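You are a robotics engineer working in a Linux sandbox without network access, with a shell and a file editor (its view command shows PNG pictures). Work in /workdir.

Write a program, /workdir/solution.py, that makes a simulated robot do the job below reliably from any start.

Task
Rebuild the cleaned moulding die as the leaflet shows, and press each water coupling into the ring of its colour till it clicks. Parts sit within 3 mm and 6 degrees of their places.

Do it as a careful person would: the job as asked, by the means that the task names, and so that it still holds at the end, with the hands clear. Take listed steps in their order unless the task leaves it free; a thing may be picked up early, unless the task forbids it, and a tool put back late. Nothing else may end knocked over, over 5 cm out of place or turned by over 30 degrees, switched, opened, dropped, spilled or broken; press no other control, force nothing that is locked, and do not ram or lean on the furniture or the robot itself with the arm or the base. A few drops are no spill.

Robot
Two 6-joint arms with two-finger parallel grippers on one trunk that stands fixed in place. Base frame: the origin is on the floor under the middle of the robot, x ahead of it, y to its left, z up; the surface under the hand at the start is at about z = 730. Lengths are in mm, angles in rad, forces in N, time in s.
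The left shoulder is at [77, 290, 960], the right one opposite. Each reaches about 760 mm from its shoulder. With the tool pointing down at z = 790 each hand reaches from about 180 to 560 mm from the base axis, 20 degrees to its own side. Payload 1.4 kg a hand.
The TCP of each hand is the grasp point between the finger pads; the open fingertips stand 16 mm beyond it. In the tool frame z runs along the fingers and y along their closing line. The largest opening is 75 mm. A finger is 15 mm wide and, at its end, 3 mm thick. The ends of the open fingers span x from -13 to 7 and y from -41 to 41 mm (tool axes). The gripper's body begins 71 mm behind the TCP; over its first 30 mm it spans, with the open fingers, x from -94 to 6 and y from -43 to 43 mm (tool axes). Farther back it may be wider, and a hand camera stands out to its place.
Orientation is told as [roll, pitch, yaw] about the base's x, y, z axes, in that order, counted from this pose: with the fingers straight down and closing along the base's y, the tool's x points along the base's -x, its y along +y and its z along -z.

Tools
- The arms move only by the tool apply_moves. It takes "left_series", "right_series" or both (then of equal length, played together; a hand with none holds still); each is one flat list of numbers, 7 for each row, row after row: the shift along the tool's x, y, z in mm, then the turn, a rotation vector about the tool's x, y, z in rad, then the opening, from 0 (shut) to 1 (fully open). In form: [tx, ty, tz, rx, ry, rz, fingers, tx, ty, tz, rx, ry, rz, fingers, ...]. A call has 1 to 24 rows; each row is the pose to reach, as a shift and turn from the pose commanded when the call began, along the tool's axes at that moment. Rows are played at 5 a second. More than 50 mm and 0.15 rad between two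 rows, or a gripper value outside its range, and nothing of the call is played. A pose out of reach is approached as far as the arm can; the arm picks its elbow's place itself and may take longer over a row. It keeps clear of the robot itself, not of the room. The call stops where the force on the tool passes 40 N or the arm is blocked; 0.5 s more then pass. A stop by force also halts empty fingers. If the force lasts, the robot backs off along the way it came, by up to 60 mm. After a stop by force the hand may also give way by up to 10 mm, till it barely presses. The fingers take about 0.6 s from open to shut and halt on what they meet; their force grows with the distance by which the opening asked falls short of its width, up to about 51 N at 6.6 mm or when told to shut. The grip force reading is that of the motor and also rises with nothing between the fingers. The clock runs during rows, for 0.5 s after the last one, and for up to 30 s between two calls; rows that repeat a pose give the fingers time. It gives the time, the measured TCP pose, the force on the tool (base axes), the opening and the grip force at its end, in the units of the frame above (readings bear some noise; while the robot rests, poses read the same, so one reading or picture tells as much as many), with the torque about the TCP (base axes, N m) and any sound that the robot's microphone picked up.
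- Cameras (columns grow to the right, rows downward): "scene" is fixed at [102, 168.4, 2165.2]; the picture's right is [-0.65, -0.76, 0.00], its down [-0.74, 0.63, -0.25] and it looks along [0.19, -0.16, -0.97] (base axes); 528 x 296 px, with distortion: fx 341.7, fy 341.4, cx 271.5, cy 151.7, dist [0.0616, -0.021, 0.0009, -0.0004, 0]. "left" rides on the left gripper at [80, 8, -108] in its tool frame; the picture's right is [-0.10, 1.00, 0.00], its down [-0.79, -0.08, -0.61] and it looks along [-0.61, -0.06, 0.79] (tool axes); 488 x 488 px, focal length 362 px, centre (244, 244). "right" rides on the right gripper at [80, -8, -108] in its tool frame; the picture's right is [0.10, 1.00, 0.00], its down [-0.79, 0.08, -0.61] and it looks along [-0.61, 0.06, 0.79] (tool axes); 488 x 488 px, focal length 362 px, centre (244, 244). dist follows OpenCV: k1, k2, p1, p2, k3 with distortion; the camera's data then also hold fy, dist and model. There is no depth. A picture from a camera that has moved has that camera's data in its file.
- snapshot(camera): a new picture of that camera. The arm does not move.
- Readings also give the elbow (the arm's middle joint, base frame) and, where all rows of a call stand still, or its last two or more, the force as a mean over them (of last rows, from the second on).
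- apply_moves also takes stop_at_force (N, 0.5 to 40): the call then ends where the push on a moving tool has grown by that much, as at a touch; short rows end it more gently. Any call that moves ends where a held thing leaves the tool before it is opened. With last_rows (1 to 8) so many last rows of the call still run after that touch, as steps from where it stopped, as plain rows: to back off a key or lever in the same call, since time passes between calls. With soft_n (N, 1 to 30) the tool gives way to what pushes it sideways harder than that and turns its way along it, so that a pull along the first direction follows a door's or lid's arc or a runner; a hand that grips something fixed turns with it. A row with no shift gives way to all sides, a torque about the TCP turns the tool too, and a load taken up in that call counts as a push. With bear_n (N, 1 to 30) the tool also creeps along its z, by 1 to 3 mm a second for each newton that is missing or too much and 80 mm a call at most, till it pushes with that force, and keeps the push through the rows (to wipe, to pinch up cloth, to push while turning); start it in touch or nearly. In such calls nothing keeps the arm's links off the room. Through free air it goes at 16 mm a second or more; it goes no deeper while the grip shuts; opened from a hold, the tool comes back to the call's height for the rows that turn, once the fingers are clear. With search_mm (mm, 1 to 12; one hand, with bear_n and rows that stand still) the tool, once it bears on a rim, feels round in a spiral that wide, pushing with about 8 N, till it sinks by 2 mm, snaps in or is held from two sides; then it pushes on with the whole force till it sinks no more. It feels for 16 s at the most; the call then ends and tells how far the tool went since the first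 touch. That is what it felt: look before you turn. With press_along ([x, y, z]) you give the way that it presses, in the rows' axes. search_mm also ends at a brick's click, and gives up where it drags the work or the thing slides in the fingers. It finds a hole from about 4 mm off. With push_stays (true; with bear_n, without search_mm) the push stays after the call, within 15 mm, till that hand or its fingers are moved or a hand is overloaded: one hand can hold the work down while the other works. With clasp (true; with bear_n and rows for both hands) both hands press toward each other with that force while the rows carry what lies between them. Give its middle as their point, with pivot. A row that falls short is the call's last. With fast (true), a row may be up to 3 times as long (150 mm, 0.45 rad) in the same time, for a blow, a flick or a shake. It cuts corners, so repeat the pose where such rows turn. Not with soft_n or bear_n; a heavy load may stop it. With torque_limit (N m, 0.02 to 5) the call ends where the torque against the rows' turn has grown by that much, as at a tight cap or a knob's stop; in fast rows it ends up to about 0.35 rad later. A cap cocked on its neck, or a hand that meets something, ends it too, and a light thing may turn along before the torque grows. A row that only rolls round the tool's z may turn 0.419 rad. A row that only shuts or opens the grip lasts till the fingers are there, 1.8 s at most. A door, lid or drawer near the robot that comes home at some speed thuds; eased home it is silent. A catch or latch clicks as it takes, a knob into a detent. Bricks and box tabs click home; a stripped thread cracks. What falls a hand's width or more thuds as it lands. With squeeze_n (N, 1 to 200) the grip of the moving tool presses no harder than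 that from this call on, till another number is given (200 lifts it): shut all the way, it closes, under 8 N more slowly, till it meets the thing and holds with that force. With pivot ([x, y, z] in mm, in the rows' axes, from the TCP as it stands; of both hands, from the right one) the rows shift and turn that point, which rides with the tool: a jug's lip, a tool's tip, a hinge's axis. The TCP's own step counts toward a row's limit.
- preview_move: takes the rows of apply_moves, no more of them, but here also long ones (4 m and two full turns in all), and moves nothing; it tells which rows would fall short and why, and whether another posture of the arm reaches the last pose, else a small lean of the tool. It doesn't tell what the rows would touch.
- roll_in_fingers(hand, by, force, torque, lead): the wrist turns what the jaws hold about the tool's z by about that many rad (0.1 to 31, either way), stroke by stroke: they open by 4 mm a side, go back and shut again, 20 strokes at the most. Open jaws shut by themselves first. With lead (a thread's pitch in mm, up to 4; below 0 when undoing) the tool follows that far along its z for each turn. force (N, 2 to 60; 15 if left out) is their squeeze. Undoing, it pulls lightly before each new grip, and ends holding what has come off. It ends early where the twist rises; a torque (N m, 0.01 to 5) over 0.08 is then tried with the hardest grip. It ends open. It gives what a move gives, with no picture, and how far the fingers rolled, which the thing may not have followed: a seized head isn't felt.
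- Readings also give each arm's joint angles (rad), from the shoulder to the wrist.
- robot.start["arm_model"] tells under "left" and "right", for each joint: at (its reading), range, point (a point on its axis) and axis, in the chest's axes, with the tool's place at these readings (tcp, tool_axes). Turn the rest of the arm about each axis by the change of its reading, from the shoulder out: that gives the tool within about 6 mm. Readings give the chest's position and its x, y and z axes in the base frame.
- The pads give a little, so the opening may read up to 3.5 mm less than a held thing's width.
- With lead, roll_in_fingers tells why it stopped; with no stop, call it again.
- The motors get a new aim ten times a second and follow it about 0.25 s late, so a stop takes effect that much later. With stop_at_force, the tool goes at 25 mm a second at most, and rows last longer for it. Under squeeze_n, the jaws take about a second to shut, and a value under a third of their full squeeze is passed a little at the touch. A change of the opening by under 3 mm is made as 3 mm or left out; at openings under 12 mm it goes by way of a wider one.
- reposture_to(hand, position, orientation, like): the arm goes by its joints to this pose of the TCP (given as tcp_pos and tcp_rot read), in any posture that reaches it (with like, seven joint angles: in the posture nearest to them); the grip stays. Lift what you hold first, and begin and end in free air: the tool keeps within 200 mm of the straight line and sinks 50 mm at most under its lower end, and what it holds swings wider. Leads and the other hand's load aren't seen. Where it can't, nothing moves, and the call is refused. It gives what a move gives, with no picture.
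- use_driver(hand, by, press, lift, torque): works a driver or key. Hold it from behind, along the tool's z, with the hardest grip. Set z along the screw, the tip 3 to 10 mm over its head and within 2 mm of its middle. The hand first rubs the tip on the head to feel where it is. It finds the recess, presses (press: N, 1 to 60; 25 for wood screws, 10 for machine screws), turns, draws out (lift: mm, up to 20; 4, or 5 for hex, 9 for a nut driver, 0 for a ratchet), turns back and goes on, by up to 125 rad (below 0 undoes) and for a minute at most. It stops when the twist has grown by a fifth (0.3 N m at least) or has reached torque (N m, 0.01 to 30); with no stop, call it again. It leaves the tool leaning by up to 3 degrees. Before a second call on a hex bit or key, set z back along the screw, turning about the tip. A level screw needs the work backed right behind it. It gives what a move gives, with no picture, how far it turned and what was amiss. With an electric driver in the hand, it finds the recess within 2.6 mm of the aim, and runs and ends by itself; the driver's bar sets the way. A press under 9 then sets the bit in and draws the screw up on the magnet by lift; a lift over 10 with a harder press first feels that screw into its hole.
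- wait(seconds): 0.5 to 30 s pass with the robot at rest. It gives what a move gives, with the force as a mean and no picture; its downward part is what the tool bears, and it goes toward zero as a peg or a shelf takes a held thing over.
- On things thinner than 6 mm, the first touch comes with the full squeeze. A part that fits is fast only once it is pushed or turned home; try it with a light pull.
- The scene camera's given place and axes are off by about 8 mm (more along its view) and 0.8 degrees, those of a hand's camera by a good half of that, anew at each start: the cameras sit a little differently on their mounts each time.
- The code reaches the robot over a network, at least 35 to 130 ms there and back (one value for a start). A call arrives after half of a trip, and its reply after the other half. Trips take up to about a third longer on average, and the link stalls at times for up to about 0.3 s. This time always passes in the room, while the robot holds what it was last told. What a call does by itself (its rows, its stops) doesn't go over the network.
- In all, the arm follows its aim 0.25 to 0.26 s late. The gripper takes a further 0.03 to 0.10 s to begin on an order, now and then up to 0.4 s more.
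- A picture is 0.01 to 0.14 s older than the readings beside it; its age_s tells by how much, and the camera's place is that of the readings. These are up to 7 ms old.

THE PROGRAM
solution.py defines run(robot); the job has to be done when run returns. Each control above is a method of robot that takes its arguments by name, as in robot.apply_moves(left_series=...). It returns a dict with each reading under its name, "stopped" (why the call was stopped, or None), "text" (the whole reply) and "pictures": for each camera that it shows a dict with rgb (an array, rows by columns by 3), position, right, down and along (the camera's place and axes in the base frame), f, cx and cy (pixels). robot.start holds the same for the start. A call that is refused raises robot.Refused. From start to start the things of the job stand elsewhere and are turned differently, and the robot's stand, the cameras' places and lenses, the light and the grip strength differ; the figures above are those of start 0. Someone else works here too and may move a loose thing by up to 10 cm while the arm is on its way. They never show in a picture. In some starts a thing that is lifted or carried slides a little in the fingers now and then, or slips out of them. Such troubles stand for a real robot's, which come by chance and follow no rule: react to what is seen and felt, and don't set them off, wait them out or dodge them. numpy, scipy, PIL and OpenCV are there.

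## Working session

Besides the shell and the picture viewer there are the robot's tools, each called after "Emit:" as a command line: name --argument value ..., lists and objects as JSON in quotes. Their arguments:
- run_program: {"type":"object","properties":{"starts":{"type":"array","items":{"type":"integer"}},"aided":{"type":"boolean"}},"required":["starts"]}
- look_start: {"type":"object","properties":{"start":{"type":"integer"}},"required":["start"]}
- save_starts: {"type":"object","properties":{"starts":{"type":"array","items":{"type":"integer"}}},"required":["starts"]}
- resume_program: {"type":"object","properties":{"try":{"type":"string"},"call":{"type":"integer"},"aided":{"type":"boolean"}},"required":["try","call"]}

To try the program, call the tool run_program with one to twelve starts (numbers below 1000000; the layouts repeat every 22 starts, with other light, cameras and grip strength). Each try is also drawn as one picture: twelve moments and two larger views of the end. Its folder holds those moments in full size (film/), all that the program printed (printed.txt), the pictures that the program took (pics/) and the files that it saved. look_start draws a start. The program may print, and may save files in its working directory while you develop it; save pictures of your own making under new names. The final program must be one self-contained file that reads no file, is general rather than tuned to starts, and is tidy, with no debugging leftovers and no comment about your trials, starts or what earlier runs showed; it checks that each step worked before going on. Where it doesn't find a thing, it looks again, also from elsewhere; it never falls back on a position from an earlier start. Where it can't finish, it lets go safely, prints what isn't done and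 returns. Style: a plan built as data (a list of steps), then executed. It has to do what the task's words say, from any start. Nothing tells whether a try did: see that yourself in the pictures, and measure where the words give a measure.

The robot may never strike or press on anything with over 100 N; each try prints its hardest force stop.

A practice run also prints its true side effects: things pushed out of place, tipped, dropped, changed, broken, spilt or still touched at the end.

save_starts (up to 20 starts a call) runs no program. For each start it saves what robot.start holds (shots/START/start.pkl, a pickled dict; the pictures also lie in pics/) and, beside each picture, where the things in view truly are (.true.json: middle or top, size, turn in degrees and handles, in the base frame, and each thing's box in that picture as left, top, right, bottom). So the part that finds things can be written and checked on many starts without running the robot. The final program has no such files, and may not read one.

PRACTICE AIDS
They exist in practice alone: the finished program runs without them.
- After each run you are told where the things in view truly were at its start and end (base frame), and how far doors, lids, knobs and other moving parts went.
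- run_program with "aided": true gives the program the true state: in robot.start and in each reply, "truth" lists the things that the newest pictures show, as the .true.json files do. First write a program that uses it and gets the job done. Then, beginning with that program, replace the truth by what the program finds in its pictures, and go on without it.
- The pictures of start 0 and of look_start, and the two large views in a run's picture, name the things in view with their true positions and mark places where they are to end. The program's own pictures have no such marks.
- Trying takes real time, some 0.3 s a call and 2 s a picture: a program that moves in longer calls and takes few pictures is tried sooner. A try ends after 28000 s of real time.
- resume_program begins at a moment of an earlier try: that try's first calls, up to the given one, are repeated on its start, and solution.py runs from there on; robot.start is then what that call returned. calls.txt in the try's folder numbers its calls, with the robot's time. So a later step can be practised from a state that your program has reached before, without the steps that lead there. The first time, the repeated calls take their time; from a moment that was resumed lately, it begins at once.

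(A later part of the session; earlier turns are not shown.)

View /workdir/v/e1.png

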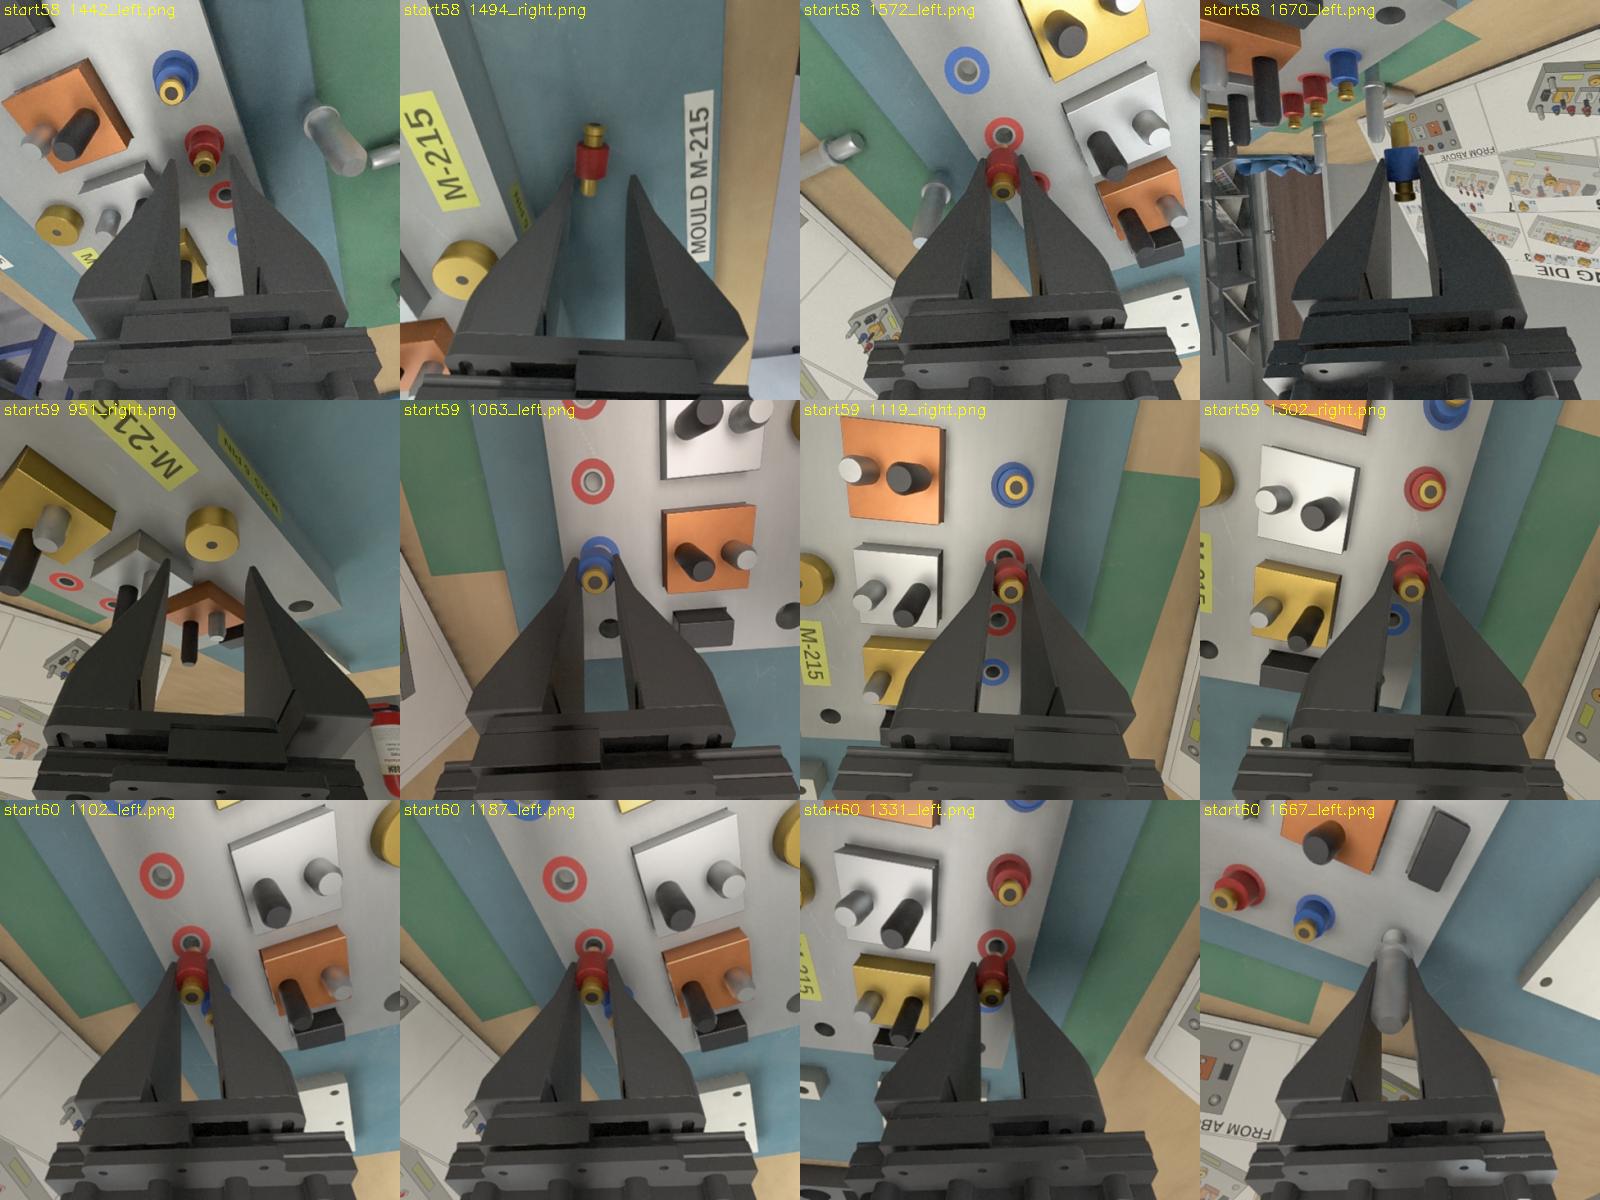

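```bash
cd /workdir; cat src/l_job.py
```

```text
# -------------------------------------------------------------------- the job

@dataclass(frozen=True)
class Step:
    """A part goes depth mm deep into the hole at (x, y), whose mouth is at the given height."""

    name: str
    x: float
    y: float
    depth: float
    mouth: float = 0.0
    click: bool = False


PLAN = [*(Step(f"{metal} insert", 0, y, 16) for metal, y in (("copper", 60), ("steel", 0), ("brass", -60))),
        *(Step("short core pin", -12, y, 15, 14) for y in (-60, 0, 60)),
        *(Step("tall core pin", 12, y, 15, 14) for y in (-60, 0, 60)),
        *(Step("lock block", 0, y, 15) for y in (108, -108)),
        Step("sprue bush", -54, 0, 18),
        *(Step(f"{colour} water coupling", x, y, 12, click=True) for colour, x, y in RINGS),
        *(Step("thick guide pillar" if r > 8 else "guide pillar", x, y, 20) for x, y, r in PILLAR_HOLES)]

# Views of the die that calibrate an arm: distance, heading, lean and roll of the hand.
FIRST_LOOKS = [(400, 0.3, 0.3, 0), (300, 1.1, 0.1, 0.25), (280, 0.5, 0.55, 0), (290, -0.8, 0.1, -0.3),
               (270, -0.5, 0.5, 0.3), (280, 0.2, -0.15, 0), (280, 1.0, 0.3, -0.35)]
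NEAR_CORNER, FAR_CORNER = (250, 540), (320, 640)       # of the regions in which parts are sought
TIPS = np.array([1.0, 0, 10])                          # the point between the fingertips
FIRST_AIM = np.array([428, 20, BENCH_HEIGHT - TABLE])  # before the robot, where it begins to look for the die


def unexplored():
    """Heights that allow for anything on the bench and for the leaflet behind it."""
    x, y = Heights.grid()
    leaflet = np.minimum(TABLE + (x - 115) * 1.96, 230) * (np.abs(y) < 330)
    return Heights(np.maximum(45, leaflet).astype(np.float32))


class Job:
    def __init__(self, robot):
        self.base = frame(p=-FIRST_AIM)
        self.arms = [Arm(robot, side, self.base) for side in ("left", "right")]
        self.bench, self.active, self.views = Bench([step.name for step in PLAN]), self.arms[1], []
        self.explored = False       # whether it is known what stands on the bench
        self.fast = False           # whether the part last handled has clicked, or withstood a pull
        self.used = []              # the places that the moves of this step were meant for

    # Getting about

    def heights(self, without=None):
        return self.bench.heights(without) if self.explored else unexplored()

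    def park(self):
        arm = self.active
        if arm:
            self.go(arm, arm.cal.base @ frame(tool_axes(0.5 * arm.sign, 0.1), [280, 470 * arm.sign, 930]))
        self.active = None

    def go(self, arm, tool, opening=OPENING):
        """Moves an empty hand to a frame, with the other arm out of its way; False if no way is found."""
        if self.active is not arm:
            self.park()
        self.active = arm
        return arm.go(tool, self.heights(), opening, swept_points(max(opening, arm.gap), arm.cal.mount()))

    # Looking

    def calibrate(self, arm):
        """Learns from pictures of the die where the arm and its camera truly are."""
        arm.cal.base, views, target = self.base, [], 15 * arm.sign * EY
        for distance, heading, lean, roll in FIRST_LOOKS * 2:
            if len(arm.cal.samples) == len(FIRST_LOOKS):
                break
            tools = viewpoints(arm, target, distance + steps(-40, 40, 40), self.heights(), steps(-0.2, 0.6, 0.1),
                               [roll * arm.sign], 30 if views else 45)
            wanted = tool_axes(arm.radial(target) + heading * arm.sign, lean, roll * arm.sign)
            unlike = norm(turn_of(tools[:, :3, :3] @ wanted.T))
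            unlike += np.abs(norm(apply(tools, arm.cal.mount()[:3, 3]) - target) - distance) / 200
            if not any(self.go(arm, tool) for tool in tools[np.argsort(unlike)[:4]]):
                continue
            view = arm.look()
            guess, covariance = view.camera, find_die(view)
            if covariance is None:
                continue
            if not self.views + views:
                error, spot = view.camera @ inv(guess), view.ground(view.lens.centre, 0)
                arm.cal.base = (frame(turn(turn_of(error[:3, :3]) * EZ), spot)
                                @ frame(p=-apply(inv(error), spot) * [1, 1, 0]) @ self.base)
            arm.cal.learn(*view.readings, view.camera, covariance)
            views.append(view)
        if len(views) < 4:
            raise Trouble(f"the {arm.side} camera does not find the die")
        blend = np.mean([view.rgb for view in views], 0)
        fingers = View(blend, arm.lens, arm.cal.mount(), np.full(arm.lens.size, 255, np.uint8))
        covariance = align_camera(fingers, finger_outline(), (8, 5, 3, 2, 2), (3, 0.01))[2]
        arm.cal.learn_mount(fingers.camera, covariance)
        self.base = arm.cal.foot(arm.cal.x)
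        return views

    def look_over(self, arm, x, y, count, distances):
        """Pictures of the bench at these spots, from many sides."""
        spots = np.c_[x, y, 0 * x]
        spots[:, 2] = self.bench.ground.at(spots) + 10
        tools = viewpoints(arm, spots[::len(spots) // 35 + 1], distances, self.heights())
        stops = tour(arm, tools, spots, self.bench.heights(), count)
        return [self.bench.look(arm) for tool in stops if self.go(arm, tool)]

    def look_over_side(self, arm, corner, count, distances):
        x, y = combinations(np.arange(-220, corner[0] - 35, 30), np.arange(-30, corner[1] - 20, 30) * arm.sign)
        beside = (np.abs(x) > 80) | (np.abs(y) > 130) | self.explored
        return self.look_over(arm, x[beside], y[beside], count, distances)

    def survey(self):
        """Calibrates both arms and finds all the parts."""
        for arm in self.arms:
            views = self.calibrate(arm)
            views += self.look_over_side(arm, NEAR_CORNER, 12, [270, 340])
            arm.cal.local = np.eye(4)
            for view in views:
                view.camera = arm.cal.tool(*view.readings) @ arm.cal.mount()
                self.bench.align(view, False, self.bench.things())
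            balance(views)
            self.views += views
        bench = self.bench
        bench.furniture = find_furniture(self.views)
        bench.ground = bench.ground.plus(bench.furniture)
        bench.search(self.views, [TABLE_FRONT, -NEAR_CORNER[1]], NEAR_CORNER)
        self.explored, self.views = True, []

    def search_near(self, arm, lost, place=None):
        """Looks afresh round a part that is not as it should be, and finds again what is missing."""
        bench, spot, reach = self.bench, lost.middle[:2], 130
        x, y = combinations(*[c + steps(-reach, reach, 26) for c in spot])
        near = (np.hypot(x - spot[0], y - spot[1]) < reach) & (x > TABLE_FRONT) & (x < 260)
        views = self.look_over(arm, x[near], y[near], 6, [220, 290])
        views += self.look_over(arm, *[c + steps(-12, 12, 12) for c in spot], 3, [160, 200])
        bench.loose.remove(lost)
        known, hints = list(bench.loose), [lost] + ([Thing(lost.shape, place.pose, lost.name)] if place else [])
        bench.search(views, np.maximum(spot - reach - 20, [TABLE_FRONT, -620]), spot + reach + 20, hints)
        for part in bench.loose:
            part.examined |= part not in known and norm(part.middle[:2] - spot) < 15
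        if len(bench.loose) <= len(known):
            self.search_all([270, 340])

    def search_all(self, distances):
        """Looks over the whole bench again, as far as the arms reach."""
        views = [view for arm in self.arms for view in self.look_over_side(arm, FAR_CORNER, 15, distances)]
        self.bench.search(views, [TABLE_FRONT, -FAR_CORNER[1]], FAR_CORNER)

    # Carrying

    def clear_above(self, tool, direction, least, points, without=None):
        """The nearest frame back along a direction at which points of the tool can shake without touching anything."""
        tools = shifted(tool, steps(least, least + 90, 3)[:, None] * direction)
        clear = self.heights(without).grown(6).headroom(apply(tools, points)) > 9
        return tools[clear.argmax() if clear.any() else -1]

    def let_go(self, arm, opening):
        """Opens the fingers and draws the hand up."""
        with contextlib.suppress(Trouble):
            arm.relax()
        with contextlib.suppress(Trouble):
            arm.grip(opening)
            least = np.clip(85 - arm.aim[2, 3], 0, 25)
            arm.slide(self.clear_above(arm.aim, way_out(arm.aim), least, hand_points(opening, arm.cal.mount())), 6)

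    def take(self, move):
        """Grips a part; None if it turns out not to be as the move assumes."""
        part, arm, before = move.part, move.arm, move.part.pose
        opening = min(move.width + 2 * move.play, OPENING)
        hover = self.clear_above(move.tool, way_out(move.tool), 25, hand_points(opening, arm.cal.mount()))
        if not self.go(arm, hover, opening):
            return None
        view = self.bench.look(arm)
        if not self.bench.confirm(part, view) or not self.bench.confirm_turn(part, view):
            self.search_near(arm, part)
            return None
        if norm(difference(part.pose, before) * [1, 1, 1, 20, 20, 20]) > 3.5 + 0.5 * len(self.used):
            return None
        hover, tool = part.pose @ inv(before) @ np.array([hover, move.tool])
        arm.settle(hover, TIPS)
        if not arm.approach(tool, TIPS, 2.2, way_out(tool)) or arm.miss(TIPS)[2] < -4.5:
            raise Trouble(f"something is in the way at the {part.name}")
        for _ in range(3):
            if arm.miss(TIPS)[2] < -0.8:
                arm.creep(tool, TIPS)
        shift = apply(inv(arm.tool), part.middle) - move.held[:3, 3]
        load = Load(arm, part, shifted(move.held, shift * [1, 0, 1]), move.width)
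        arm.grip(0)
        if not -4.5 < arm.gap - move.width < 2.5:
            raise Trouble(f"the grip on the {part.name} is not as it should be")
        arm.point = load.held[:3, 3]
        return load

    def lift(self, arm, load):
        """Lifts a part clear of what is round it; False if it does not follow a light pull."""
        arm.bear(weight(load.part.shape))
        start, clear = arm.tool, self.clear_above(arm.aim, EZ, 0, load.points, load.part)
        for rise in (12, 22):
            if clear[2, 3] - start[2, 3] > 8 and arm.tool[2, 3] - start[2, 3] < 5:
                arm.slide(shifted(start, rise * EZ), 4)
        if arm.miss(arm.point)[2] > 15:
            return False
        arm.slide(shifted(clear, max(arm.aim[2, 3] - clear[2, 3], 0) * EZ), 6)
        return True

    def choose_put(self, arm, load, places, room, inertia):
        """The place and the tool's frame there that suit the way a part is held; it may be let go early."""
        grips, options = Grips([load.held], [load.width], [0]), [(np.inf, None, None)]
        for place in places:
            heights = [0] if place.click else [0, 1.5, 3, 5, 8] if place.depth else [0, 1.5, 3]
            i, early = combinations(np.arange(len(place.poses)), heights)
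            poses = shifted(place.poses[i], early[:, None] * EZ)
            tools = poses @ inv(load.held)
            risks = rate(arm, poses, grips, room)[0][:, 0] + place.putting(grips)[i, 0] + 0.12 * early
            risks += inertia * np.abs(arm.cal.joints(tools) - arm.posture).max(1)
            options.append((risks.min(), place, tools[risks.argmin()]))
        return min(options, key=lambda option: option[0])[1:]

    def bring(self, arm, load, place):
        """Brings a part to rest just above a place, or else above any free one: (the place, the tool's frame there)."""
        room, part, looked, settled = self.bench.room(load.part), load.part, False, False
        for tries_left in range(7, -1, -1):
            place, tool = self.choose_put(arm, load, [place] if place else [], room, 1.5 if looked else 0.15)
            if not place:
                place, tool = self.choose_put(arm, load, stages(part.shape, self.bench.parts(part)), room, 0.15)
            if not place:
                break
            hover = self.clear_above(tool, EZ, place.depth + 13, load.points, part)
            off, higher = difference(hover, arm.tool), max(70 - (hover @ arm.cal.mount())[2, 3], 0)
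            if looked and (norm(off[:2]) < 5 and norm(off[3:]) < 0.08 or not tries_left):
                if not settled:
                    arm.settle(hover, load.tip)
                if settled or not place.tight or not tries_left:
                    return place, tool
                settled = True
            elif looked and norm(off[:2]) < 15 and norm(off[3:]) < 0.2:
                arm.slide(shifted(hover, max(arm.aim[2, 3] - hover[2, 3], 0) * EZ))
                settled = False
            elif arm.go(shifted(hover, higher * EZ), self.heights(part), 0, load.points):
                looked, settled = True, False
            else:
                looked = False
                continue
            load.measure(self.bench.look(arm, load))
        raise Trouble(f"there is no place for the {part.name} as it is held")

    def enter(self, arm, load, tool, place):
        """Lowers a part into a tight hole; while it lands on the rim or sticks, it tries the likeliest spot left."""
        def lowered(depth):
            return shifted(tool, [*spot, place.mouth - depth - bottom[2]])

        def reached():
            return place.mouth - apply(arm.tool, load.tip)[2]

        def caught(at):
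            return 0.85 * np.exp(-(norm(spots - at[..., None, :]) / 1.3) ** 4)

        bottom, light = apply(tool, load.tip), arm.force
        spots = np.column_stack(combinations(*[steps(-3.5, 3.5, 0.5)] * 2))
        sight_line = unit((bottom - apply(tool, arm.cal.mount()[:3, 3]))[:2])
        odds = (1 + (spots ** 2).sum(1) - 0.5 * (spots @ sight_line) ** 2) ** -2.5
        for attempt in range(8):
            spot = spots[(caught(spots) @ odds).argmax()]
            if not arm.approach(lowered(-1.5), load.tip, 1.6):
                break
            arm.slide(lowered(8), 2)
            if reached() < 4.5:
                arm.bear(light - 2.5, 3)
            if reached() > 4.5:
                full = place.mouth - bottom[2]
                arm.slide(lowered(full + 1), 3, light)
                if reached() < full - 1.5:
                    arm.bear(light - 4, 4)
                if place.click or attempt > 2 or reached() > min(9.5, full - 3):
                    return
            odds *= 1 - caught((apply(arm.tool, load.tip) - bottom)[:2])
            arm.slide(lowered(-11), 5, light)
        raise Trouble(f"the {load.part.name} does not go in")

    def press(self, arm, load):
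        """Pushes straight down, harder and harder, till it clicks."""
        clicks = arm.clicks
        with contextlib.suppress(Stopped):
            for force in (6, 11, *range(14, 33, 2)):
                if arm.clicks == clicks:
                    arm.bear(-force)
            arm.bear(0.0, 6)
        if arm.clicks == clicks:
            raise Trouble(f"the {load.part.name} does not click")
        self.fast = True

    def put(self, arm, load, place):
        """Puts a part down; the place that it went to."""
        place, tool = self.bring(arm, load, place)
        if place.tight:
            self.enter(arm, load, tool, place)
        else:
            arm.creep(tool, load.tip)
        if place.click:
            self.press(arm, load)
        load.part.pose = frame((place.pose if place.slack else tool @ load.held)[:3, :3], place.pose[:3, 3])
        load.part.wobble = 0.06 if place.slack else 0.012
        return place

    def deliver(self, arm, load, place):
        """Takes a gripped part to a place, or to a free one if that fails; None if it is left anywhere else."""
        for place in [place] * 2 + [None] * 2:
            try:
                if self.lift(arm, load):
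                    return self.put(arm, load, place)
                self.fast = True
                return None
            except Dropped:
                raise
            except Trouble as trouble:
                print(trouble)
        arm.creep(shifted(arm.aim, -self.heights(load.part).headroom(apply(arm.tool, load.points)) * EZ), load.tip)
        return None

    def carry(self, move):
        """Makes one move of a part, and then sees where the part is."""
        part, arm, load, place = move.part, move.arm, None, None
        try:
            load = self.take(move)
            if not load:
                return
            place = self.deliver(arm, load, move.place)
        except Trouble as trouble:
            print(trouble)
            arm.failed += [] if load else [move.tool]
        if load and not place:
            fall = self.heights(part).headroom(apply(arm.tool @ load.held, part.shape.skin(3.0)))
            part.pose = shifted(arm.tool @ load.held, -max(fall, 0) * EZ)
        self.let_go(arm, move.width + (10 if load else 2 * move.play))
        if not place or not self.bench.confirm(part, self.bench.look(arm), place):
            self.search_near(arm, part, place or load and move.place)

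    # The steps

    def seat(self, step):
        """The place at which a step's part belongs; a pin's hole is where its insert has come to lie."""
        shape, spot = SHAPES[step.name], np.array([step.x, step.y, step.mouth], float)
        for part in self.bench.fitted:
            for x, y, _ in getattr(part.shape, "holes", ()):
                off = apply(part.pose, [x, y, part.shape.half[2]]) - spot
                spot += np.clip(off, -0.5, 0.5) * [0.6, 0.6, 0] * (norm(off) < 5)
        return Place(shape, frame(p=spot + (shape.half[2] - step.depth) * EZ), step.depth, click=step.click)

    def choose_move(self, parts, seat):
        """The first move of whichever part is easiest to bring to a seat, or None."""
        bench, moves = self.bench, []
        for staged in (False, True):
            for part in parts:
                between = stages(part.shape, bench.parts(part), self.used) if staged else []
                moves.append(first_move(self.arms, part, [seat], between, bench.room(part)))
            if any(move and move.risk < 1.7 for move in moves):
                break
        return min(filter(None, moves), key=lambda move: move.risk, default=None)

    def make_room(self, part):
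        """A move that puts aside a neighbour which makes picking a part risky, or None."""
        def risk(*without):
            return min(picks_of(self.arms, part, bench.room(part, *without))[0].min(), 9.0)

        bench = self.bench
        near = [other for other in bench.loose if other is not part and norm(other.middle - part.middle) < 150]
        now = risk()
        if now < 1.5 or now < risk(*near) + 1.2:
            return None
        for other in sorted(near, key=lambda other: risk(other) + norm(other.middle - part.middle) / 200):
            places = [place for place in stages(other.shape, bench.parts(other))
                      if not over_die(place.pose[:3, 3]) and norm(place.pose[:3, 3] - part.middle) > 120
                      and place.pose[2, 2] > other.pose[2, 2] - 0.5]
            move = first_move(self.arms, other, places, [], bench.room(other)) if places else None
            if move and move.risk < now + 0.5:
                return move
        return None

    def next_move(self, name, seat):
        """What to do next to get a part of this name to a seat; one that is on the die already comes first."""
        parts = [part for part in self.bench.loose if part.name == name]
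        on_die = [part for part in parts if over_die(part.middle)]
        move = self.choose_move(on_die, seat) or self.choose_move([part for part in parts if part not in on_die], seat)
        asides = (self.make_room(part) for part in ([move.part] if move else parts))
        return next(filter(None, asides), move)

    def fit(self, step):
        """Carries out one step; whether its part is seen in its place."""
        bench, seat, searches = self.bench, self.seat(step), [[210, 250], [240, 300]]
        self.used = []
        for arm in self.arms:
            arm.refused, arm.failed = [], []
        for _ in range(18):
            move, self.fast = self.next_move(step.name, seat), False
            if move:
                self.carry(move)
                self.used.append(move.place)
            elif searches:
                self.search_all(searches.pop())
            else:
                break
            if (self.fast or not step.click) and bench.accept(step.name, seat):
                return True
        return False


def run(robot):
    job, to_do = Job(robot), list(PLAN)
    try:
        job.survey()
        while to_do and job.fit(to_do[0]):
            to_do.pop(0)
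    except (Trouble, robot.Refused) as trouble:
        print(trouble)
    job.park()
    for step in to_do:
        print(f"not done: the {step.name} at ({step.x}, {step.y}) on the die")
    if not to_do:
        print("done: every part was seen in its place, and every coupling has clicked")
```

```bash
cd /workdir; cat src/k_bench.py src/j_grips.py
```

```text
# ------------------------------------------------------ keeping track of things

class Bench:
    """What is known of the things on the bench."""

    def __init__(self, names):
        self.names, self.furniture, self.loose, self.fitted = names, [], [], []
        self.ground = bare_bench()

    def parts(self, without=None):
        return [part for part in self.loose + self.fitted if part is not without]

    def things(self, without=None):
        return [DIE] + RACKS + self.furniture + self.parts(without)

    def heights(self, without=None):
        return self.ground.plus(self.parts(without))

    def room(self, *without):
        return Room(self.ground.plus(self.fitted), [part for part in self.loose if part not in without])

    def missing(self):
        """The names of the parts whose places are not known."""
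        return list((Counter(self.names) - Counter(part.name for part in self.loose + self.fitted)).elements())

    def search(self, views, low, high, hints=()):
        """Checks the loose parts in a region against new views, and seeks those that are missing."""
        hints = list(hints)
        for part in [part for part in self.loose if (low < part.middle[:2]).all() and (part.middle[:2] < high).all()]:
            others, trial = self.things(part), Thing(part.shape, part.pose)
            best = best_views(views, part, others, 5)
            count, share, _ = fit_thing(trial, best, others, (3, 2), [1, 1, 1, 0.02, 0.02, 0.04])
            if 0 < share < 0.45 and count / share > 80:
                self.loose.remove(part)
                hints.append(part)
        if self.missing():
            self.loose += Search(views, self.things(), self.heights(), low, high).find(self.missing(), hints)

    def align(self, view, roughly, blockers):
        """Sets a view's camera right by the landmarks in it: (points matched, covariance)."""
        guess, outline = view.camera, landmarks([part.middle for part in self.fitted])
        reaches, spread = ((8, 6, 4, 3, 2, 2), (3.0, 0.01)) if roughly else ((3, 2, 2), (0.7, 0.002))
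        count, share, covariance = align_camera(view, outline, reaches, spread, blockers)
        if count > 60 and share > 0.55:
            return count, covariance
        view.camera = guess
        return 0, None

    def look(self, arm, load=None):
        """Takes a picture, and corrects the arm's calibration by it."""
        arm.cal.local = np.eye(4)
        view, blockers = arm.look(), self.things(load and load.part)
        if load:
            self.align(view, True, blockers + [Thing(load.part.shape, arm.tool @ load.held)])
        else:
            count, covariance = self.align(view, True, blockers)
            if count:
                arm.cal.learn(*view.readings, view.camera, covariance)
            if count < 150:
                view.camera = arm.tool @ arm.cal.mount()
                self.align(view, False, blockers)
        arm.cal.local = view.camera @ inv(arm.tool @ arm.cal.mount())
        return view

    def confirm(self, part, view, place=None):
        """Whether a view shows a loose part about where it should be; if so, its pose is set right."""
        if place and place.tight:
            turns, shifts = np.eye(3)[None], steps(-1, place.depth, 0.7)[:, None] * EZ
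            spread = [0.4, 0.4, 2, 0.01, 0.01, 0.02]
        else:
            upright = isinstance(part.shape, Turned) and part.pose[2, 2] > 0.995
            x, y = combinations(steps(-7, 7, 1), steps(-7, 7, 1))
            turns, shifts = about(EZ, [0] if upright else steps(-0.3, 0.3, 0.075)), np.c_[x, y, 0 * x]
            spread = [4, 4, 0.4, part.wobble, part.wobble, 0.1]
        near, far = two_fits(part, view, self.things(part), [(turns, shifts)], spread)
        seen, share = far if far[1] > max(near[1], 0.55) else near
        if share < (0.55 if isinstance(part.shape, Box) else 0.42) or place and place.tight and not place.holds(seen):
            return False
        part.pose = seen
        return True

    def confirm_turn(self, part, view):
        """Whether a close view agrees with which way round a part is taken to be; a plain mistake is put right."""
        def merit(trial):
            count, share, _ = fit_thing(trial, [view], others, (5, 4, 3, 2, 2), spread)
            return share * min(1, count / 30) + details(trial, [view], others)

        others, spread = self.things(part), [4, 4, 0.4, part.wobble, part.wobble, 0.1]
        poses = [part.pose] + [pose for name, pose in twins(part) if name == part.name]
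        trials = [Thing(part.shape, pose, part.name) for pose in poses]
        leads = np.array([merit(trial) for trial in trials])
        leads -= leads[0]
        if leads.max() > 0.12:
            part.pose = trials[leads.argmax()].pose
        return part.examined or not 0 < leads.max() < 0.12

    def accept(self, name, seat):
        """Whether a part of this name sits at a seat; it then counts as fitted."""
        for part in self.loose:
            if part.name == name and seat.holds(part.pose):
                self.loose.remove(part)
                self.fitted.append(part)
                part.pose = shifted(part.pose, (seat.pose[2, 3] - part.middle[2]) * EZ)
                return True
        return False


def two_fits(thing, view, others, scans, spread):
    """A fit from the thing's pose, and the best from scans over turns and shifts: each (pose, share of edges seen)."""
    fits = []
    for pose in [thing.pose] + [scan(thing, [view], others, turns, shifts) for turns, shifts in scans]:
        trial = Thing(thing.shape, pose)
        count, share, _ = fit_thing(trial, [view], others, (5, 4, 3, 2, 2), spread)
        fits.append((trial.pose, share * min(1, count / 30)))
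    return fits[0], max(fits[1:], key=lambda fit: fit[1])


class Load:
    """A part in an arm's hand: its frame in tool axes, and the width at which it is held."""

    def __init__(self, arm, part, held, width):
        self.arm, self.part, self.held, self.width = arm, part, held, width

    @property
    def points(self):
        """Points on the part and on the hand that holds it."""
        return np.vstack([apply(self.held, self.part.shape.skin(6.0)), hand_points(self.width, self.arm.cal.mount())])

    @property
    def tip(self):
        return apply(self.held, -self.part.shape.half[2] * EZ)

    def measure(self, view):
        """Corrects how the part sits between the fingers, as far as a view shows it clearly."""
        lens, mount, slips = self.arm.lens, self.arm.cal.mount(), steps(-7, 7, 0.7)[:, None]
        close = View(view.rgb, lens, mount, lens.free(mount, self.arm.gap, True))
        across, axis = unit(cross(EY, self.held[:3, 3] - close.eye)), self.held[:3, 2]
        scans = [(about(EY, steps(-0.3, 0.3, 0.05)), slips * across)]
        scans += [(np.eye(3)[None], slips * direction) for direction in (across, axis, cross(EY, axis))]
        near, far = two_fits(Thing(self.part.shape, self.held), close, [], scans, [0.6, 0.4, 0.6, 0.005, 0.012, 0.005])
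        if far[1] > max(near[1] + 0.15, min(near[1] + 0.25, 0.62)):
            self.held = far[0]
        elif near[1] > 0.58:
            self.held = near[0]


# --------------------------------------------------------- choosing the grips
# Risks are rough numbers that add up; 1 is about as bad as two more moves of a part.

class Grips:
    """Ways to hold a part: its frames in tool axes, each with its width and its risk."""

    def __init__(self, poses, widths, risks):
        self.poses, self.widths, self.risks = np.asarray(poses), np.asarray(widths), np.asarray(risks)


def held_poses(shape):
    """Frames of a shape between the fingers."""
    swings = about(EY, np.arange(48) * np.pi / 24)
    if isinstance(shape, Box):
        faces = np.concatenate([about(EZ, [0, np.pi / 2]), about(EX, [np.pi / 2, -np.pi / 2])])
        k, face, x, z = combinations(np.arange(0, 48, 2), np.arange(4), np.arange(-7, 10, 4), np.arange(6, 23, 2.5))
        return frame(swings[k] @ DOWN @ faces[face], np.c_[x, 0 * x, z])
    depths = np.array([13.2, 11.5, 10, 7.5, 4.5])
    k, level, z = combinations(np.arange(-18, 19), steps(3 - shape.half[2], shape.half[2] - 2, 3.5), depths)
    sideways = frame(swings[k] @ DOWN, np.c_[0 * z + 0.5, 0 * z, z]) @ frame(p=-level[:, None] * EZ)
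    endways = [frame(turn(side * EX * np.pi / 2) @ turn(EZ * np.pi / 2), [x, 0, z])
               for side in (-1, 1) for x in (0.5, 3) for z in depths]
    return np.concatenate([sideways, endways])


@functools.cache
def grips_of(shape):
    """The grips in which the pads bear well on a shape."""
    skin, found = shape.skin(1.3 if isinstance(shape, Turned) else 2.5), []
    for pose in held_poses(shape):
        x, y, z = (points := apply(pose, skin)).T
        outside = np.max([x - FINGER_FRONT, z - FINGER_TIP, finger_back(z) - x], 0)
        width = 2 * np.abs(y[outside < 1.5]).max(initial=0)
        bite = np.min([6.7 - x, 14.1 - z, x + np.minimum(12 - z / 2, 9), z + 15], 0)
        touched = (np.abs(y) > width / 2 - 0.3) & (bite > 0)
        if touched.sum() > 3 and width < 60 and z.min() > -45:
            span = norm(points[touched].std(0) * [1, 0, 1])
            offset = points[touched].mean(0) * [1, 0, 1] - pose[:3, 3]
            risk = (2.5 * np.exp(-min(bite[touched].max(), 5.5) / 1.3) + 1.5 * np.exp(-span / 1.3)
                    + 2 * np.exp(-outside[np.abs(y) > width / 2 + 0.6].min(initial=9))
                    + 0.03 * norm(cross(offset, pose[:3, 2])) + 0.004 * norm(offset))
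            if risk < 0.9:
                found.append((pose, width, risk))
    return Grips(*zip(*found))


def levelled(pose):
    """A round part's pose, spun so that its y axis is level."""
    axis = pose[:3, 2]
    side = unit(cross(EZ, axis) if abs(axis[2]) < 0.9999 else cross(axis, EX))
    return frame(np.c_[cross(side, axis), side, axis], pose[:3, 3])


class Place:
    """Where a part rests, depth mm deep in a hole, and the poses in which a hand may have it there.

    From a slack hole a part may be let go aslant: it rights itself.
    """

    def __init__(self, shape, pose, depth=0.0, risk=0.0, spins=48, slack=False, click=False):
        self.shape, self.pose, self.depth, self.slack, self.click = shape, pose, depth, slack, click
        self.mouth, self.tight = pose[2, 3] - shape.half[2] + depth, depth > 0 and not slack
        origin, spins = (pose, 2) if isinstance(shape, Box) else (levelled(pose), spins)
        spin, tilt = combinations(np.arange(spins) * 2 * np.pi / spins, [0, 0.13, 0.26] if slack else [0])
        mouth = frame(p=(depth - shape.half[2]) * EZ)
        aslant = shifted(mouth @ frame(about(EY, tilt)), shape.half[0] * tilt[:, None] * EZ) @ inv(mouth)
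        self.poses, self.risks, self.exact = origin @ frame(about(EZ, spin)) @ aslant, risk + 1.2 * tilt, tilt == 0

    def holds(self, pose):
        """Whether a part at this pose sits all the way down in the hole, the right way round."""
        off = pose[:3, 3] - self.pose[:3, 3]
        square = isinstance(self.shape, Turned) or abs(pose[:3, 0] @ self.pose[:3, 0]) > 0.99
        return norm(off[:2]) < 2.2 and -6 < off[2] < 2 and pose[2, 2] > 0.996 and square

    def putting(self, grips):
        """What putting a part here adds to the risk; a leaning hand's camera sees a tight hole badly."""
        lean = np.arccos(np.clip(-slants(self.poses, grips)[2], -1, 1))
        blind = np.where(lean < 0.7, 0, np.inf if self.click else 1.5)
        return np.float32(self.risks[:, None] + self.tight * (2.5 * np.maximum(lean - 0.3, 0) + blind))


class Room:
    """What a hand has to keep clear of: fixed things, and loose ones, which fall at a touch."""

    RADII = (0, 2, 4, 7, 11)
    WEIGHTS = np.array([0.1, 0.35, 0.12, 0.04, 0.0, 1.0, 1.3, 0.6, 0.2, 0.05])
    SOFTNESS = np.repeat([1.0, 2.5], 5)

    def __init__(self, fixed, loose):
        self.heights = fixed.plus(loose)
        maps = fixed, Heights(np.full_like(fixed.cells, 3 * TABLE)).plus(loose)
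        self.cells = np.stack([heights.grown(r).cells.ravel() for heights in maps for r in self.RADII], -1)

    def headroom(self, tools, points):
        """For each frame and each map: how far the lowest of the points is above what stands near it."""
        rows = np.float32(shifted(tools, np.r_[0.5 - Heights.CORNER, 0])[:, :3].transpose(1, 2, 0))
        x, y, z = np.float32(np.c_[points, np.ones(len(points))]) @ rows
        under = self.cells.take(x.astype(np.int32) * np.int32(Heights.SIZE[1]) + y.astype(np.int32), 0, mode="clip")
        return np.subtract(z[..., None], under, out=under).min(0)

    def risk(self, headroom):
        risk = np.exp(-np.maximum(headroom, 0) / self.SOFTNESS) @ self.WEIGHTS
        return np.where(headroom[..., [0, 5]].min(-1) < 0, np.inf, risk)


def way_out(tools):
    """The direction nearest to straight up in which the open fingers slide off a part."""
    closing = tools[..., :3, 1]
    return unit(EZ - closing * closing[..., 2:])


def slants(poses, grips):
    """For each pose of a part and each grip: how steeply the tool's x, y and z axes rise."""
    return [np.float32(poses[:, 2, :3]) @ np.float32(grips.poses[:, axis, :3].T) for axis in range(3)]


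def taking(poses, grips):
    """What taking a part adds to the risk; a strongly leaning hand's camera sees it badly."""
    return grips.risks + 1.5 * np.maximum(slants(poses, grips)[2] + 0.8, 0)


def rate(arm, poses, grips, room, plays=(5,)):
    """For each pose of a part and each grip: the risk of having the hand there, and the best play of the fingers."""
    risks, best_play = np.full((2, len(poses), len(grips.poses)), np.inf, np.float32)
    back, roll, up = slants(poses, grips)
    pairs, body = np.argwhere((up < -0.36) & (np.abs(roll) < 0.45) & (back < 0.6)), body_points(arm.cal.mount())
    for chunk in np.array_split(pairs, len(pairs) // 2000 + 1):
        tools = poses[chunk[:, 0]] @ inv(grips.poses[chunk[:, 1]])
        keep = room.headroom(tools, np.vstack([[0, 0, 12], body[::7] - 4 * EZ]))[:, 0] > 0
        keep[keep] = arm.can_reach(tools[keep], 0.03)
        keep[keep] = arm.can_reach(shifted(tools[keep], 45 * EZ), 0.02)
        (i, k), tools = chunk[keep].T, tools[keep]

        def fingers(play, lift=0):
            aside, above = tools[:, :3, 1] * (grips.widths[k, None] / 2 + play), lift * way_out(tools)
            return np.minimum(*[room.headroom(shifted(tools, side * aside + above), FINGER * [1, side, 1])
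                                for side in (-1, 1)])

        shut, lifts = room.headroom(tools, body) - 4, [0]
        if len(plays) > 1:
            shut, lifts = np.minimum(shut, fingers(0)), [0, 15]
        options = [room.risk(np.min([shut] + [fingers(play, lift) for lift in lifts], 0)) + 2 * np.exp(-play / 1.6)
                   for play in plays]
        posture = 0.6 * np.exp((0.03 - arm.cal.margin(tools)) / 0.06) + 0.6 * (1 + up[i, k]) + 2 * roll[i, k] ** 2
        risks[i, k] = np.min(options, 0) + posture + 0.7 * count_near(tools, arm.failed, 15, 0.2)
        best_play[i, k] = np.array(plays)[np.argmin(options, 0)]
    return risks, best_play


def laid(shape, turns, xs, ys, z, risk, spins=2):
    """Places on a level face, for each of the turns and spots."""
    k, x, y = combinations(np.arange(len(turns)), xs, ys)
    poses = frame(turns[k], np.c_[x, y, z - (shape.corners @ turns[:, 2].T).min(0)[k]])
    return [Place(shape, pose, risk=risk + 0.1 * (pose[0, 3] < -150), spins=spins) for pose in poses]


def stages(shape, parts, used=()):
    """Free places where a part can wait: on the mat before the die, on the die or in a hole.

    A spot that has been used before without success counts as riskier.
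    """
    headings, row = about(EZ, np.arange(24) * np.pi / 12), np.arange(-150, 151, 60)
    if isinstance(shape, Box):
        turns = np.concatenate([headings @ R for R in [*about(EX, np.arange(3) * np.pi / 2), turn(EY * np.pi / 2)]])
        places = laid(shape, turns, [-165, -125], row, MAT, 0.1) + laid(shape, turns, [-54], [-54, 54], 0, 0.15)
    else:
        stem, upright = shape.z[shape.r.argmax()] + shape.half[2], np.eye(3)[None]
        places = laid(shape, headings @ turn(EY * np.pi / 2), [-165, -125], row, MAT, 0.1)
        places += laid(shape, upright, [-150], row, MAT, 0.8, 24) + laid(shape, upright, [-56], [-54, 54], 0, 1.3, 24)
        places += [Place(shape, pose, min(stem, 12), 0.3, 24) for pose in racked(shape)]
        places += [Place(shape, frame(p=[x, y, shape.half[2] - stem]), stem, 0.1, 24, slack=True)
                   for x, y, r in PILLAR_HOLES if shape.r[1] + 1.5 < r < shape.r.max() - 1]
    for place in places:
        place.risks += 0.4 * sum(norm(other.pose[:3, 3] - place.pose[:3, 3]) < 20 for other in used)
    gap = shape.half[0] + (14 if isinstance(shape, Box) else 22)
    return [place for place in places if all(part.distance(place.pose[:3, 3]) > gap for part in parts)]


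@dataclass
class Move:
    """One carry of a part: by which arm, in which grip, from which frame of the tool and to which place."""

    part: Thing
    arm: Arm
    held: np.ndarray
    width: float
    play: float
    tool: np.ndarray
    place: Place
    risk: float


CARRY = 0.5     # the risk of any carry


def picks_of(arms, part, room):
    """For each arm, pose and grip: the risk of picking a part, and the best play of the fingers."""
    grips, poses = grips_of(part.shape), Place(part.shape, part.pose).poses
    risks, plays = zip(*[rate(arm, poses, grips, room, (3, 5.5, 9)) for arm in arms])
    return np.array(risks) + taking(poses, grips), np.array(plays)


def first_move(arms, part, goals, between, room):
    """The first of the least risky series of carries that brings a part to one of the goals, or None."""
    grips, places, (picks, plays) = grips_of(part.shape), goals + between, picks_of(arms, part, room)
    if np.isinf(picks.min()):
        return None
    poses, extra, exact = joined([(place.poses, place.putting(grips), place.exact) for place in places])
    firsts = np.cumsum([0] + [len(place.poses) for place in places[:-1]])
    takes, puts = [], []
    for arm in arms:
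        risks = rate(arm, poses, grips, room)[0]
        retaking = np.where(exact[:, None], risks + taking(poses, grips), np.inf)
        takes.append(np.minimum.reduceat(retaking, firsts) + CARRY)
        puts.append(np.minimum.reduceat(risks + extra, firsts))
    takes, puts = np.array(takes), np.array(puts)
    rest = np.r_[np.zeros(len(goals)), np.full(len(between), np.inf)]
    for _ in range(3):
        rest = np.minimum(rest, (takes + (puts + rest[:, None]).min(1, keepdims=True)).min((0, 2)))
    onward = puts + rest[:, None]
    total = picks + onward.min(1)[:, None] + CARRY
    a, i, k = np.unravel_index(total.argmin(), total.shape)
    if np.isinf(total[a, i, k]):
        return None
    tool = Place(part.shape, part.pose).poses[i] @ inv(grips.poses[k])
    return Move(part, arms[a], grips.poses[k], grips.widths[k], plays[a, i, k], tool, places[onward[a, :, k].argmin()],
                total[a, i, k])
```

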